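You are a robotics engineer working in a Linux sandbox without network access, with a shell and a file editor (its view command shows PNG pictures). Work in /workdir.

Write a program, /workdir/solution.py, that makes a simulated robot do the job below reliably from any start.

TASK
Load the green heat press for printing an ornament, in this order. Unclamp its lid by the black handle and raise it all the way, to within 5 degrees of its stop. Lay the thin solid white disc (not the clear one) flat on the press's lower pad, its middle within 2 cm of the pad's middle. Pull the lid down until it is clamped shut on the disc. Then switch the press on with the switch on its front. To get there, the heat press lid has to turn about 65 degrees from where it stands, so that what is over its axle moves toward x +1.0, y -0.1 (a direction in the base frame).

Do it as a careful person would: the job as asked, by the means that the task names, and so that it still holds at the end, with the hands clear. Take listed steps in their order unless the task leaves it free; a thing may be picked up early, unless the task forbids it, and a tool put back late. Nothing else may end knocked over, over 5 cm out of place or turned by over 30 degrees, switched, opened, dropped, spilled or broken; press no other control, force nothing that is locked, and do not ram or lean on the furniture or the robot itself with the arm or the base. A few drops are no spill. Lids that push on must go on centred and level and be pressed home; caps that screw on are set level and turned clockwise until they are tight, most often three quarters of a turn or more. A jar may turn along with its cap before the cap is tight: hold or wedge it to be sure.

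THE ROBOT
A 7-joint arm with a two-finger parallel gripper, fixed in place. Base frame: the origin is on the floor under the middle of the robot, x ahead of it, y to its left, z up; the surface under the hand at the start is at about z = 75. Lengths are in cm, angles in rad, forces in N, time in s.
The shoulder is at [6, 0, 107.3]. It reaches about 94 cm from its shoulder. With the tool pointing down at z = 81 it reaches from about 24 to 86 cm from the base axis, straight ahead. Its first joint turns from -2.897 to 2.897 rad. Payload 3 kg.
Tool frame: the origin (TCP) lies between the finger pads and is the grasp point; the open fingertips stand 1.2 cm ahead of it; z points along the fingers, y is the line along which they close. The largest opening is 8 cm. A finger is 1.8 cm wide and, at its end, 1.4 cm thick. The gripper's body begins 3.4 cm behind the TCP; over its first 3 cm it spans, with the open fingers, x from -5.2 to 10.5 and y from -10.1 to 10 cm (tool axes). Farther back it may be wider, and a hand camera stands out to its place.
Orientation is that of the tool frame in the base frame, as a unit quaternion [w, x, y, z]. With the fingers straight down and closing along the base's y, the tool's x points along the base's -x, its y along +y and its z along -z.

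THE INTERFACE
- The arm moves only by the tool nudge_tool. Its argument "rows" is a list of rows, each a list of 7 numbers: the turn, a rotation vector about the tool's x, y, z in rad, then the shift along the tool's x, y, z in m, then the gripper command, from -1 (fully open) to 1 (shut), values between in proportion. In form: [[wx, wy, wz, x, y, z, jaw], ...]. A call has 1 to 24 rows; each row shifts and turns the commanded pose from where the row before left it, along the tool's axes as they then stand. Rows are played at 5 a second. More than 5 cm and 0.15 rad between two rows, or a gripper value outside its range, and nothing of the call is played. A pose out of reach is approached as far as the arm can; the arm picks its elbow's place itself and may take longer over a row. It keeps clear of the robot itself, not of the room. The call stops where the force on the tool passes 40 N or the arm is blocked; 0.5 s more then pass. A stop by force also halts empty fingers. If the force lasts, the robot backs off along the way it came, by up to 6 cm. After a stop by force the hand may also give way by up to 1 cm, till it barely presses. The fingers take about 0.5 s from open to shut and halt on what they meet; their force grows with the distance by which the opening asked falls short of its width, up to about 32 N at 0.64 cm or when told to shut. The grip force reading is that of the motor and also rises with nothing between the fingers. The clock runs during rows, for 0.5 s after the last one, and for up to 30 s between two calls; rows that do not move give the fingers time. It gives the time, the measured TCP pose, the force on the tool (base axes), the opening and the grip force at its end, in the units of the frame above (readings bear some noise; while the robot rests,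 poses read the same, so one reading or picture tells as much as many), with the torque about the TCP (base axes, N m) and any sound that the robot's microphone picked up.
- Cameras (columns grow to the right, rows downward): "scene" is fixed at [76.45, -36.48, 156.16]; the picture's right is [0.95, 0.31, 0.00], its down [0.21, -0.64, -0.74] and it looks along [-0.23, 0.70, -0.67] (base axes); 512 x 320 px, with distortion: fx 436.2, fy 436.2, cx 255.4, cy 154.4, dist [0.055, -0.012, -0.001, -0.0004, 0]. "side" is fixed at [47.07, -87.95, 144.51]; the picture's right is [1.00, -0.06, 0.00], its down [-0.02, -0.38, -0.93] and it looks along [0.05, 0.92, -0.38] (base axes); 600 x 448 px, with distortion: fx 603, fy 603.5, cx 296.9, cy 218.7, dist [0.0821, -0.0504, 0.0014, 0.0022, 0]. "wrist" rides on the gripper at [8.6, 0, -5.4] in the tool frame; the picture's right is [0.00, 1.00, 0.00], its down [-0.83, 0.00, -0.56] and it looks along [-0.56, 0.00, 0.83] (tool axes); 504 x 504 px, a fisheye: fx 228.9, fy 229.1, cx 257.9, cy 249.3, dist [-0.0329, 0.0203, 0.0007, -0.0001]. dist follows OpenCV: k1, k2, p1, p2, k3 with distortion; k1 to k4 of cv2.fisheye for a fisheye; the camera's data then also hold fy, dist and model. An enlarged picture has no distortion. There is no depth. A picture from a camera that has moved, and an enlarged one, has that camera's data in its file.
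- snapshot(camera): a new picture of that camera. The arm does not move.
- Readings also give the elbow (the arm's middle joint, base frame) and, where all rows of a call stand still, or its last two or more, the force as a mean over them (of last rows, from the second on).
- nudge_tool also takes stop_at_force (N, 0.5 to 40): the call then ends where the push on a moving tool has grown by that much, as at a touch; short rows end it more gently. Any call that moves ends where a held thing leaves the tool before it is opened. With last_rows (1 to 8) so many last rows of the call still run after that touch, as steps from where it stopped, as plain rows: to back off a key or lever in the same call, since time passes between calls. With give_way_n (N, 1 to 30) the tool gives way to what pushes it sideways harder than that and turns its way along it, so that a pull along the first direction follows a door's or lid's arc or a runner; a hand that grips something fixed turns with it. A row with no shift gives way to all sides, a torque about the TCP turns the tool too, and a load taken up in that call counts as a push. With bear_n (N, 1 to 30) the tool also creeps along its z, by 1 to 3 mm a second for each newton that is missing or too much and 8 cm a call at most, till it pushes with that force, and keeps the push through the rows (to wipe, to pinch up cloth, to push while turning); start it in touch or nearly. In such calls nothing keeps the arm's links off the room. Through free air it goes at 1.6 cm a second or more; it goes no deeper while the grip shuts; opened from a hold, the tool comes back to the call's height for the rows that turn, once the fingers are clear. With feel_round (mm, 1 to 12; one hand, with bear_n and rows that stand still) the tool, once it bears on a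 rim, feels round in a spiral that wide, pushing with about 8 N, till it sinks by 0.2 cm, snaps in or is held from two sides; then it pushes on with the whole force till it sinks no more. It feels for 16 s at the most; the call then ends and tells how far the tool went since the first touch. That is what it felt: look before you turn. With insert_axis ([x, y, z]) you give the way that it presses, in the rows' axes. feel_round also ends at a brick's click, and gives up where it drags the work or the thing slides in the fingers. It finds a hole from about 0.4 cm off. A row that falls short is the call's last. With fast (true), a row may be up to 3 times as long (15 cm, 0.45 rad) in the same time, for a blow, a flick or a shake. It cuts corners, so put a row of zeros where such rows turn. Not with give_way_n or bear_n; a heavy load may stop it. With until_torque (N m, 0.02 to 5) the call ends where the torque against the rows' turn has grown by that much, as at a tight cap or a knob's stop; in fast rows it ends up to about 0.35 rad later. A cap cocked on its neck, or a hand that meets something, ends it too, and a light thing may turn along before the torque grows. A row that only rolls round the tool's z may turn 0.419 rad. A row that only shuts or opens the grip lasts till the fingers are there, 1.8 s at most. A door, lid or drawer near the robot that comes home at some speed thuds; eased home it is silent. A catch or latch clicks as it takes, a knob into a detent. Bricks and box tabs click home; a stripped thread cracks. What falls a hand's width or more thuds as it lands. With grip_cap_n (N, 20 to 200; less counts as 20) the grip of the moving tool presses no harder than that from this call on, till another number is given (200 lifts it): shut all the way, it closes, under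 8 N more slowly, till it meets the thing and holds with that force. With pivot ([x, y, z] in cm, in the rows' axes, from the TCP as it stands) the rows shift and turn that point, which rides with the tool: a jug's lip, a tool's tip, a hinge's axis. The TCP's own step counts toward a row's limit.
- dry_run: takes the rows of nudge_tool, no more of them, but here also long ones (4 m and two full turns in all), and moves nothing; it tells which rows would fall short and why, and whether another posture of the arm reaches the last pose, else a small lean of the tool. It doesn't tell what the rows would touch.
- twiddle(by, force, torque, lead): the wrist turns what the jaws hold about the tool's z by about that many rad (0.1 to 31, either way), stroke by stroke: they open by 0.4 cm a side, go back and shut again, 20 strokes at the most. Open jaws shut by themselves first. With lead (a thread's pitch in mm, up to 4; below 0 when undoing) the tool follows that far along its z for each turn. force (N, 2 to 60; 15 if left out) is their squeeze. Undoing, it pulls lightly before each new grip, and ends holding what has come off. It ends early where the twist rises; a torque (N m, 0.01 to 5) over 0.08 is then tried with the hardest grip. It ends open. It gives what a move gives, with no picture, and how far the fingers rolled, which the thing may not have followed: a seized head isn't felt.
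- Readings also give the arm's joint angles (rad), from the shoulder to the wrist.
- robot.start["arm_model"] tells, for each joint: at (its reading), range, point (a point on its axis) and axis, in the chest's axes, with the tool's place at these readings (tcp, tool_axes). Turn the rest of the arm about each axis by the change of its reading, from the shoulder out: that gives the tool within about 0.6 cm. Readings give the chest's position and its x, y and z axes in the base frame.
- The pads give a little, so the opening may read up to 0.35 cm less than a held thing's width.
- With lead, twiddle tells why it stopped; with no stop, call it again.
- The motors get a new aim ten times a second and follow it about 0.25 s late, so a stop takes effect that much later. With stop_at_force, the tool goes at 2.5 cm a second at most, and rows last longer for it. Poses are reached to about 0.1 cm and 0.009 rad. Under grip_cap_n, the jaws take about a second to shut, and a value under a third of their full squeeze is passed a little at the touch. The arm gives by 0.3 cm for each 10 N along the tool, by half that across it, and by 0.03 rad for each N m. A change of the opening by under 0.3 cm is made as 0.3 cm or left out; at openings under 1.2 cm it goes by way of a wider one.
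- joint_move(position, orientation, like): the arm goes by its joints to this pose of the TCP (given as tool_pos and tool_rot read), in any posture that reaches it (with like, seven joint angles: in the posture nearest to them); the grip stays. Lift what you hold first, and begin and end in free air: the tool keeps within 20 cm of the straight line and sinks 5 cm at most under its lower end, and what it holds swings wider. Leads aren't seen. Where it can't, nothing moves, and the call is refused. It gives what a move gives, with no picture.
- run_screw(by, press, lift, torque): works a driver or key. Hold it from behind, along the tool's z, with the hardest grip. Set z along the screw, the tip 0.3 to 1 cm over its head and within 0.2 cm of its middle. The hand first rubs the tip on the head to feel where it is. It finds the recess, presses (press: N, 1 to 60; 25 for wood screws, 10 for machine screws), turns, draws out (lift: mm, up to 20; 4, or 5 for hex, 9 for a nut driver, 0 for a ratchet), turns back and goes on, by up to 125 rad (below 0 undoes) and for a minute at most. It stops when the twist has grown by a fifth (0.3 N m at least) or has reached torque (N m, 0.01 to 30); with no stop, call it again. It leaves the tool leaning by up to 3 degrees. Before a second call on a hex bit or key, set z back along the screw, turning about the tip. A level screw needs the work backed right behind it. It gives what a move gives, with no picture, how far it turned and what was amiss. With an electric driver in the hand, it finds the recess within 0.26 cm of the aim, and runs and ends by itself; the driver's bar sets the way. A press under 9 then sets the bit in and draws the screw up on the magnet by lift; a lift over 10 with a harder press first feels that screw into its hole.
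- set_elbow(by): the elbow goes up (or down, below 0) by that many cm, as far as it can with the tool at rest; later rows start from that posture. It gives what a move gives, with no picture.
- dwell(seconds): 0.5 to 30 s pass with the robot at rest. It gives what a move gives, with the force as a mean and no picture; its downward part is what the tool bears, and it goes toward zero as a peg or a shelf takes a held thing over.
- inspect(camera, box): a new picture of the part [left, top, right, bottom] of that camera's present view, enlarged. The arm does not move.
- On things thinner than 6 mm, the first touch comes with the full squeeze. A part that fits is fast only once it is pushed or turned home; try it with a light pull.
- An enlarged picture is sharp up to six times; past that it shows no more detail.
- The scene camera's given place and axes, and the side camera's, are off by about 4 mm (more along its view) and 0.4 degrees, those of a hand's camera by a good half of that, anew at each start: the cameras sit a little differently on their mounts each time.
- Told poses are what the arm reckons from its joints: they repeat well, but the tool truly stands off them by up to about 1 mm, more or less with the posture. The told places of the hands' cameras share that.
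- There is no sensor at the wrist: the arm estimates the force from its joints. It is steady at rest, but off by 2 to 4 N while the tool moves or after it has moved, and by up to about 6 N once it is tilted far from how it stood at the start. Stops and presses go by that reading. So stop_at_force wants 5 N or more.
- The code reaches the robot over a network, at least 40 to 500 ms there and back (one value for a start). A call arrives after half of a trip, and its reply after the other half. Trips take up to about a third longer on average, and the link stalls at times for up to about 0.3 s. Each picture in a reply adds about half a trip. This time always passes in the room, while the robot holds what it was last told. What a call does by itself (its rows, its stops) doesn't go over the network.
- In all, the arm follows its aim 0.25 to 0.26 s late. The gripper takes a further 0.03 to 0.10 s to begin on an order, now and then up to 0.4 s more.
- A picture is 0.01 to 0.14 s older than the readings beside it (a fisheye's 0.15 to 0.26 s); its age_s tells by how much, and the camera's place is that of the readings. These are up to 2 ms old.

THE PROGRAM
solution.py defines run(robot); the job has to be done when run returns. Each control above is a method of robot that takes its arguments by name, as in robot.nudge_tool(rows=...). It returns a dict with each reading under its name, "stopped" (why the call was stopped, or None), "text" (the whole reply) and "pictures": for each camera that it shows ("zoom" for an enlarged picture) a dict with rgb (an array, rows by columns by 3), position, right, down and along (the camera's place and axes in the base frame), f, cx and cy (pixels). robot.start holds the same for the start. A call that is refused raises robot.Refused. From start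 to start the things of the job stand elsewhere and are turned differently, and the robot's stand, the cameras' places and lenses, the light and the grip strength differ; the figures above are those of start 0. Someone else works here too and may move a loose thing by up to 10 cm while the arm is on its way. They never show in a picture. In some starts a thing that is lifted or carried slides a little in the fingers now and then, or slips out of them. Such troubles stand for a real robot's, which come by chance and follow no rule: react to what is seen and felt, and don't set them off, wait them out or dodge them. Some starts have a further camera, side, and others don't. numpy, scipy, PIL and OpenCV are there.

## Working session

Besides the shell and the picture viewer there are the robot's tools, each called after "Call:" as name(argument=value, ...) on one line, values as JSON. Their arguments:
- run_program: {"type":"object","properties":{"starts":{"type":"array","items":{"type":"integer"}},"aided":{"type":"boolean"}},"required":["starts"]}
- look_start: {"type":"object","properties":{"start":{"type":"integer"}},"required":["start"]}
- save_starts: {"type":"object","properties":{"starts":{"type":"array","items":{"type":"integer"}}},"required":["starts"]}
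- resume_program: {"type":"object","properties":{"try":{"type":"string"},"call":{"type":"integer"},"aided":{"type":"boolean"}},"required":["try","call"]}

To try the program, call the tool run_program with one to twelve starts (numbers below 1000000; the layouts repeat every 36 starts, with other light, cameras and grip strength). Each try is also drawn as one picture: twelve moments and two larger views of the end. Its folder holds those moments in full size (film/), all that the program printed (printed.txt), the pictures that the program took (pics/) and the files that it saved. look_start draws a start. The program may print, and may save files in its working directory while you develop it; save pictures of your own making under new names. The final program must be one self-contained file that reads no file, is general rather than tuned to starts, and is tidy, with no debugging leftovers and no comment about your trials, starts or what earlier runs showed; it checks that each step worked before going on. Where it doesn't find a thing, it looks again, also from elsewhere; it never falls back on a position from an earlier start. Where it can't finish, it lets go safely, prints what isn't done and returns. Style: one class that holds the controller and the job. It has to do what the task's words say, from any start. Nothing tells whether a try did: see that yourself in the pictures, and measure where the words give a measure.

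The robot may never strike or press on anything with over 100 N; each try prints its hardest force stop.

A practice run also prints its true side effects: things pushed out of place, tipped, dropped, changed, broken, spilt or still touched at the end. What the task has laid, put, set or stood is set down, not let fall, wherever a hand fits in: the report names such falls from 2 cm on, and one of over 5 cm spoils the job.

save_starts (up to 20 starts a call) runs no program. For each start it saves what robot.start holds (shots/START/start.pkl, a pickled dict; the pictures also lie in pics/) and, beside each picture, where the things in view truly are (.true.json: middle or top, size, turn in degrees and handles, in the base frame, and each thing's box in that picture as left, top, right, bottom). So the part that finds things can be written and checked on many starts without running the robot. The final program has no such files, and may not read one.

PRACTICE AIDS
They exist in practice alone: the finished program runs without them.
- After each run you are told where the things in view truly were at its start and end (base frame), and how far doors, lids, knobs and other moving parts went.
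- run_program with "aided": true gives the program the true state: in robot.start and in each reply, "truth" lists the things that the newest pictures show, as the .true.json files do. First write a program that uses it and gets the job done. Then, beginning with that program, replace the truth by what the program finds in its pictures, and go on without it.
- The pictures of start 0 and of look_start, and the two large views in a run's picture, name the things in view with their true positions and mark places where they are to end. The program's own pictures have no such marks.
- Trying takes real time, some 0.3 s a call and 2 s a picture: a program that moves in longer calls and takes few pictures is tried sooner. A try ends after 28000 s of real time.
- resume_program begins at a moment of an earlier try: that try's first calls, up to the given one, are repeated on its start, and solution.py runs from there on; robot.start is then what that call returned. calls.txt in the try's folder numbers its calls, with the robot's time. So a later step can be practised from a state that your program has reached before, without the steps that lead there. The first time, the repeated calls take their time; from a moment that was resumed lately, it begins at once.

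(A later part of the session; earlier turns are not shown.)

```bash
cd /workdir && sed -n 24,66p runs/038_start315/calls.txt | tr '\n' ';'; echo; ls runs/038_start315/pics | grep png | tr '\n' ' '; echo; grep -c "left the fingers" runs/03[678]_*/printed.txt | grep -v ":0"; md5sum solution.py tools/final_v2.py
```

```text
24 42.7 s inspect;25 42.9 s inspect;26 43.0 s inspect;27 45.3 s nudge_tool;28 45.4 s inspect;29 45.6 s inspect;30 48.4 s nudge_tool;31 50.0 s nudge_tool;32 50.1 s inspect;33 50.2 s inspect;34 50.3 s inspect;35 51.4 s nudge_tool;36 53.3 s nudge_tool;37 55.3 s nudge_tool;38 57.4 s nudge_tool;39 57.5 s inspect;40 57.6 s inspect;41 57.8 s inspect;42 59.2 s nudge_tool;43 60.8 s nudge_tool;44 61.9 s nudge_tool;45 63.9 s nudge_tool;46 64.8 s nudge_tool;47 67.4 s nudge_tool;48 69.0 s nudge_tool;49 71.1 s nudge_tool;50 71.2 s inspect;51 71.3 s inspect;52 71.5 s inspect;53 72.9 s nudge_tool;54 74.5 s nudge_tool;55 75.6 s nudge_tool;56 79.0 s nudge_tool;57 80.2 s nudge_tool;58 85.5 s nudge_tool;59 88.7 s nudge_tool;60 90.4 s nudge_tool;61 91.6 s nudge_tool;62 95.2 s nudge_tool;63 96.2 s nudge_tool;64 99.3 s nudge_tool;65 101.5 s nudge_tool;66 101.5 s inspect;
000_scene.png 000_side.png 000_wrist.png 001_scene.png 002_wrist.png 003_side.png 005_zoom.png 006_zoom.png 010_zoom.png 030_zoom.png 031_zoom.png 032_zoom.png 035_zoom.png 036_zoom.png 039_zoom.png 040_zoom.png 041_zoom.png 048_zoom.png 049_zoom.png 050_zoom.png 061_zoom.png 062_zoom.png 063_zoom.png 082_zoom.png 083_zoom.png 084_zoom.png 105_zoom.png 107_zoom.png 108_zoom.png 122_zoom.png 123_zoom.png 
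runs/036_start293/printed.txt:1
runs/037_start303/printed.txt:1
runs/037_start304/printed.txt:1
runs/037_start307/printed.txt:1
runs/037_start309/printed.txt:1
runs/038_start316/printed.txt:1
runs/038_start320/printed.txt:1
2b1d0c8b318a783903d0e70b162c2ca4  solution.py
2b1d0c8b318a783903d0e70b162c2ca4  tools/final_v2.py
```

View /workdir/runs/038_start315/film.png

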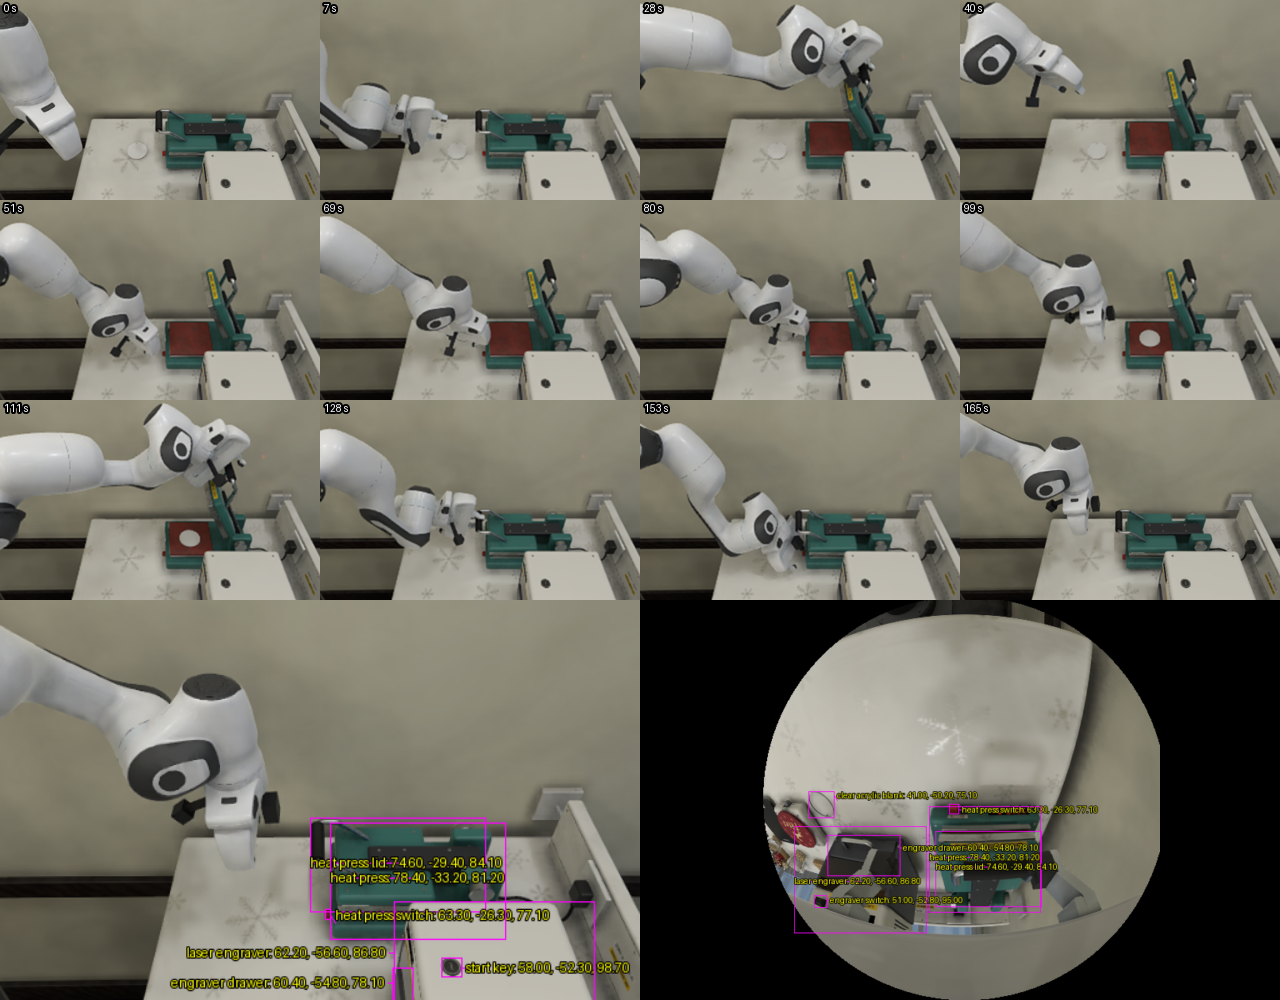

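View /workdir/runs/038_start316/film.png

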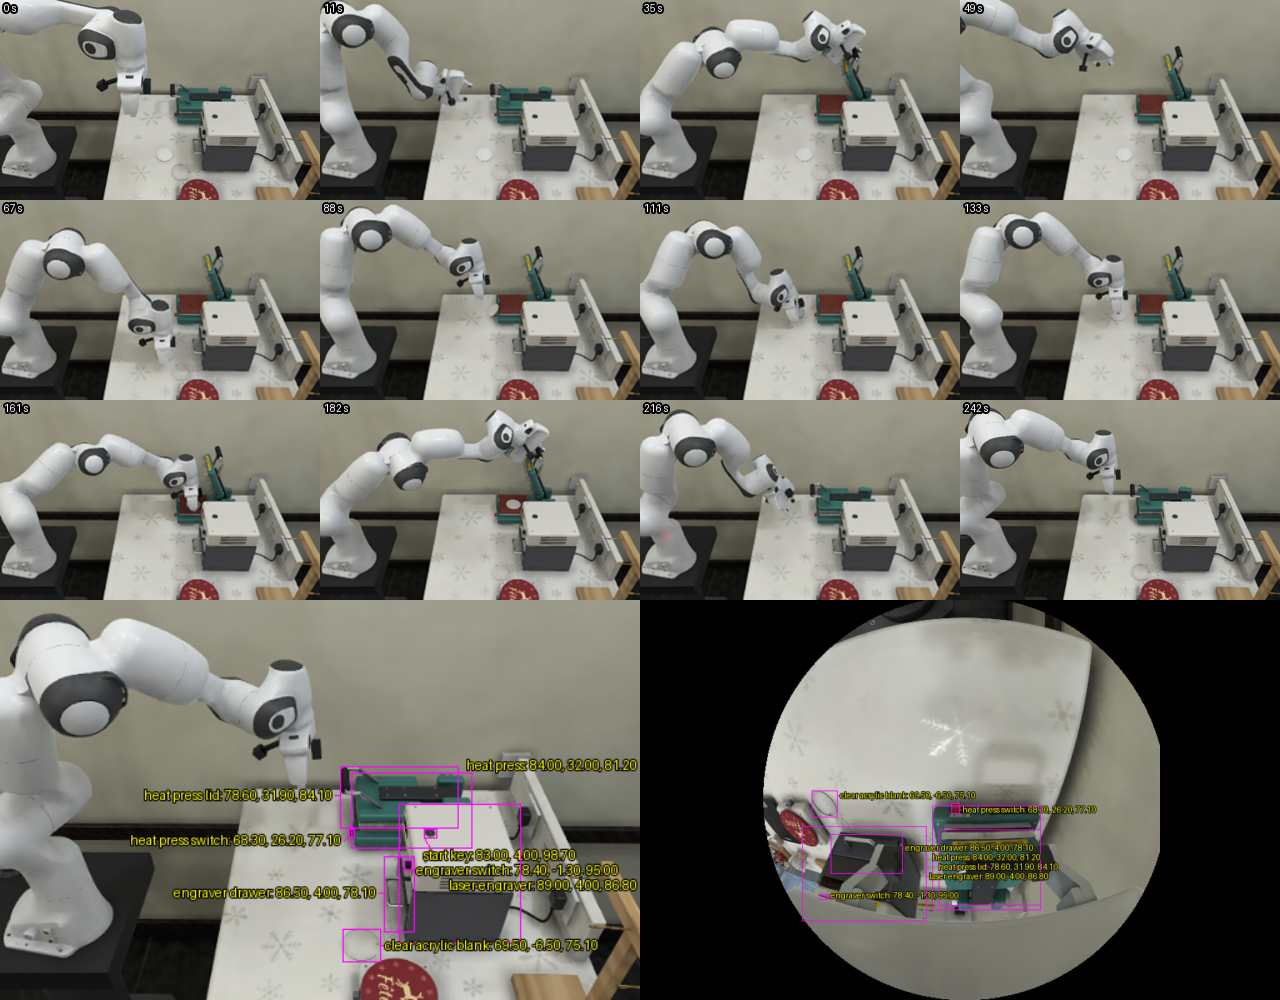

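```bash
cd /workdir && md5sum solution.py && wc -l solution.py && python3 -c "import ast;ast.parse(open('solution.py').read());print('parses')" && grep -nE "open\(|truth|pickle|imwrite|np\.save|np\.load" solution.py; grep -nE "^class |^def |^import |^from " solution.py
```

```text
2b1d0c8b318a783903d0e70b162c2ca4  solution.py
703 solution.py
parses
7:import cv2
8:import numpy as np
9:from scipy.ndimage import gaussian_filter, map_coordinates
10:from scipy.spatial.transform import Rotation
47:def turn(axis, degrees):
51:def bearing(vector):
55:def tool_axes(yaw, tilt, roll=0.0):
60:def circle(count, middle=0.0, half=180.0):
66:def square(centre, extent, step):
72:def on_lid(points, angle):
77:def on_table(poses, points):
84:def project(pic, points):
100:def sample(image, pic, points, outside="nearest"):
106:def shades(pic, place, blur):
120:def outline(shade, contrast, corners, spacing=0.4):
134:def front_plate(u, right, left, bottom, top):
148:def fit(pic, outlines, place, guess, span, per_cm, coarse, fine):
171:def green_place(pics):
186:def round_things(pic, centre, extent, count):
206:def fit_disc(pic, guess):
228:class HeatPressJob:
702:def run(robot):
```

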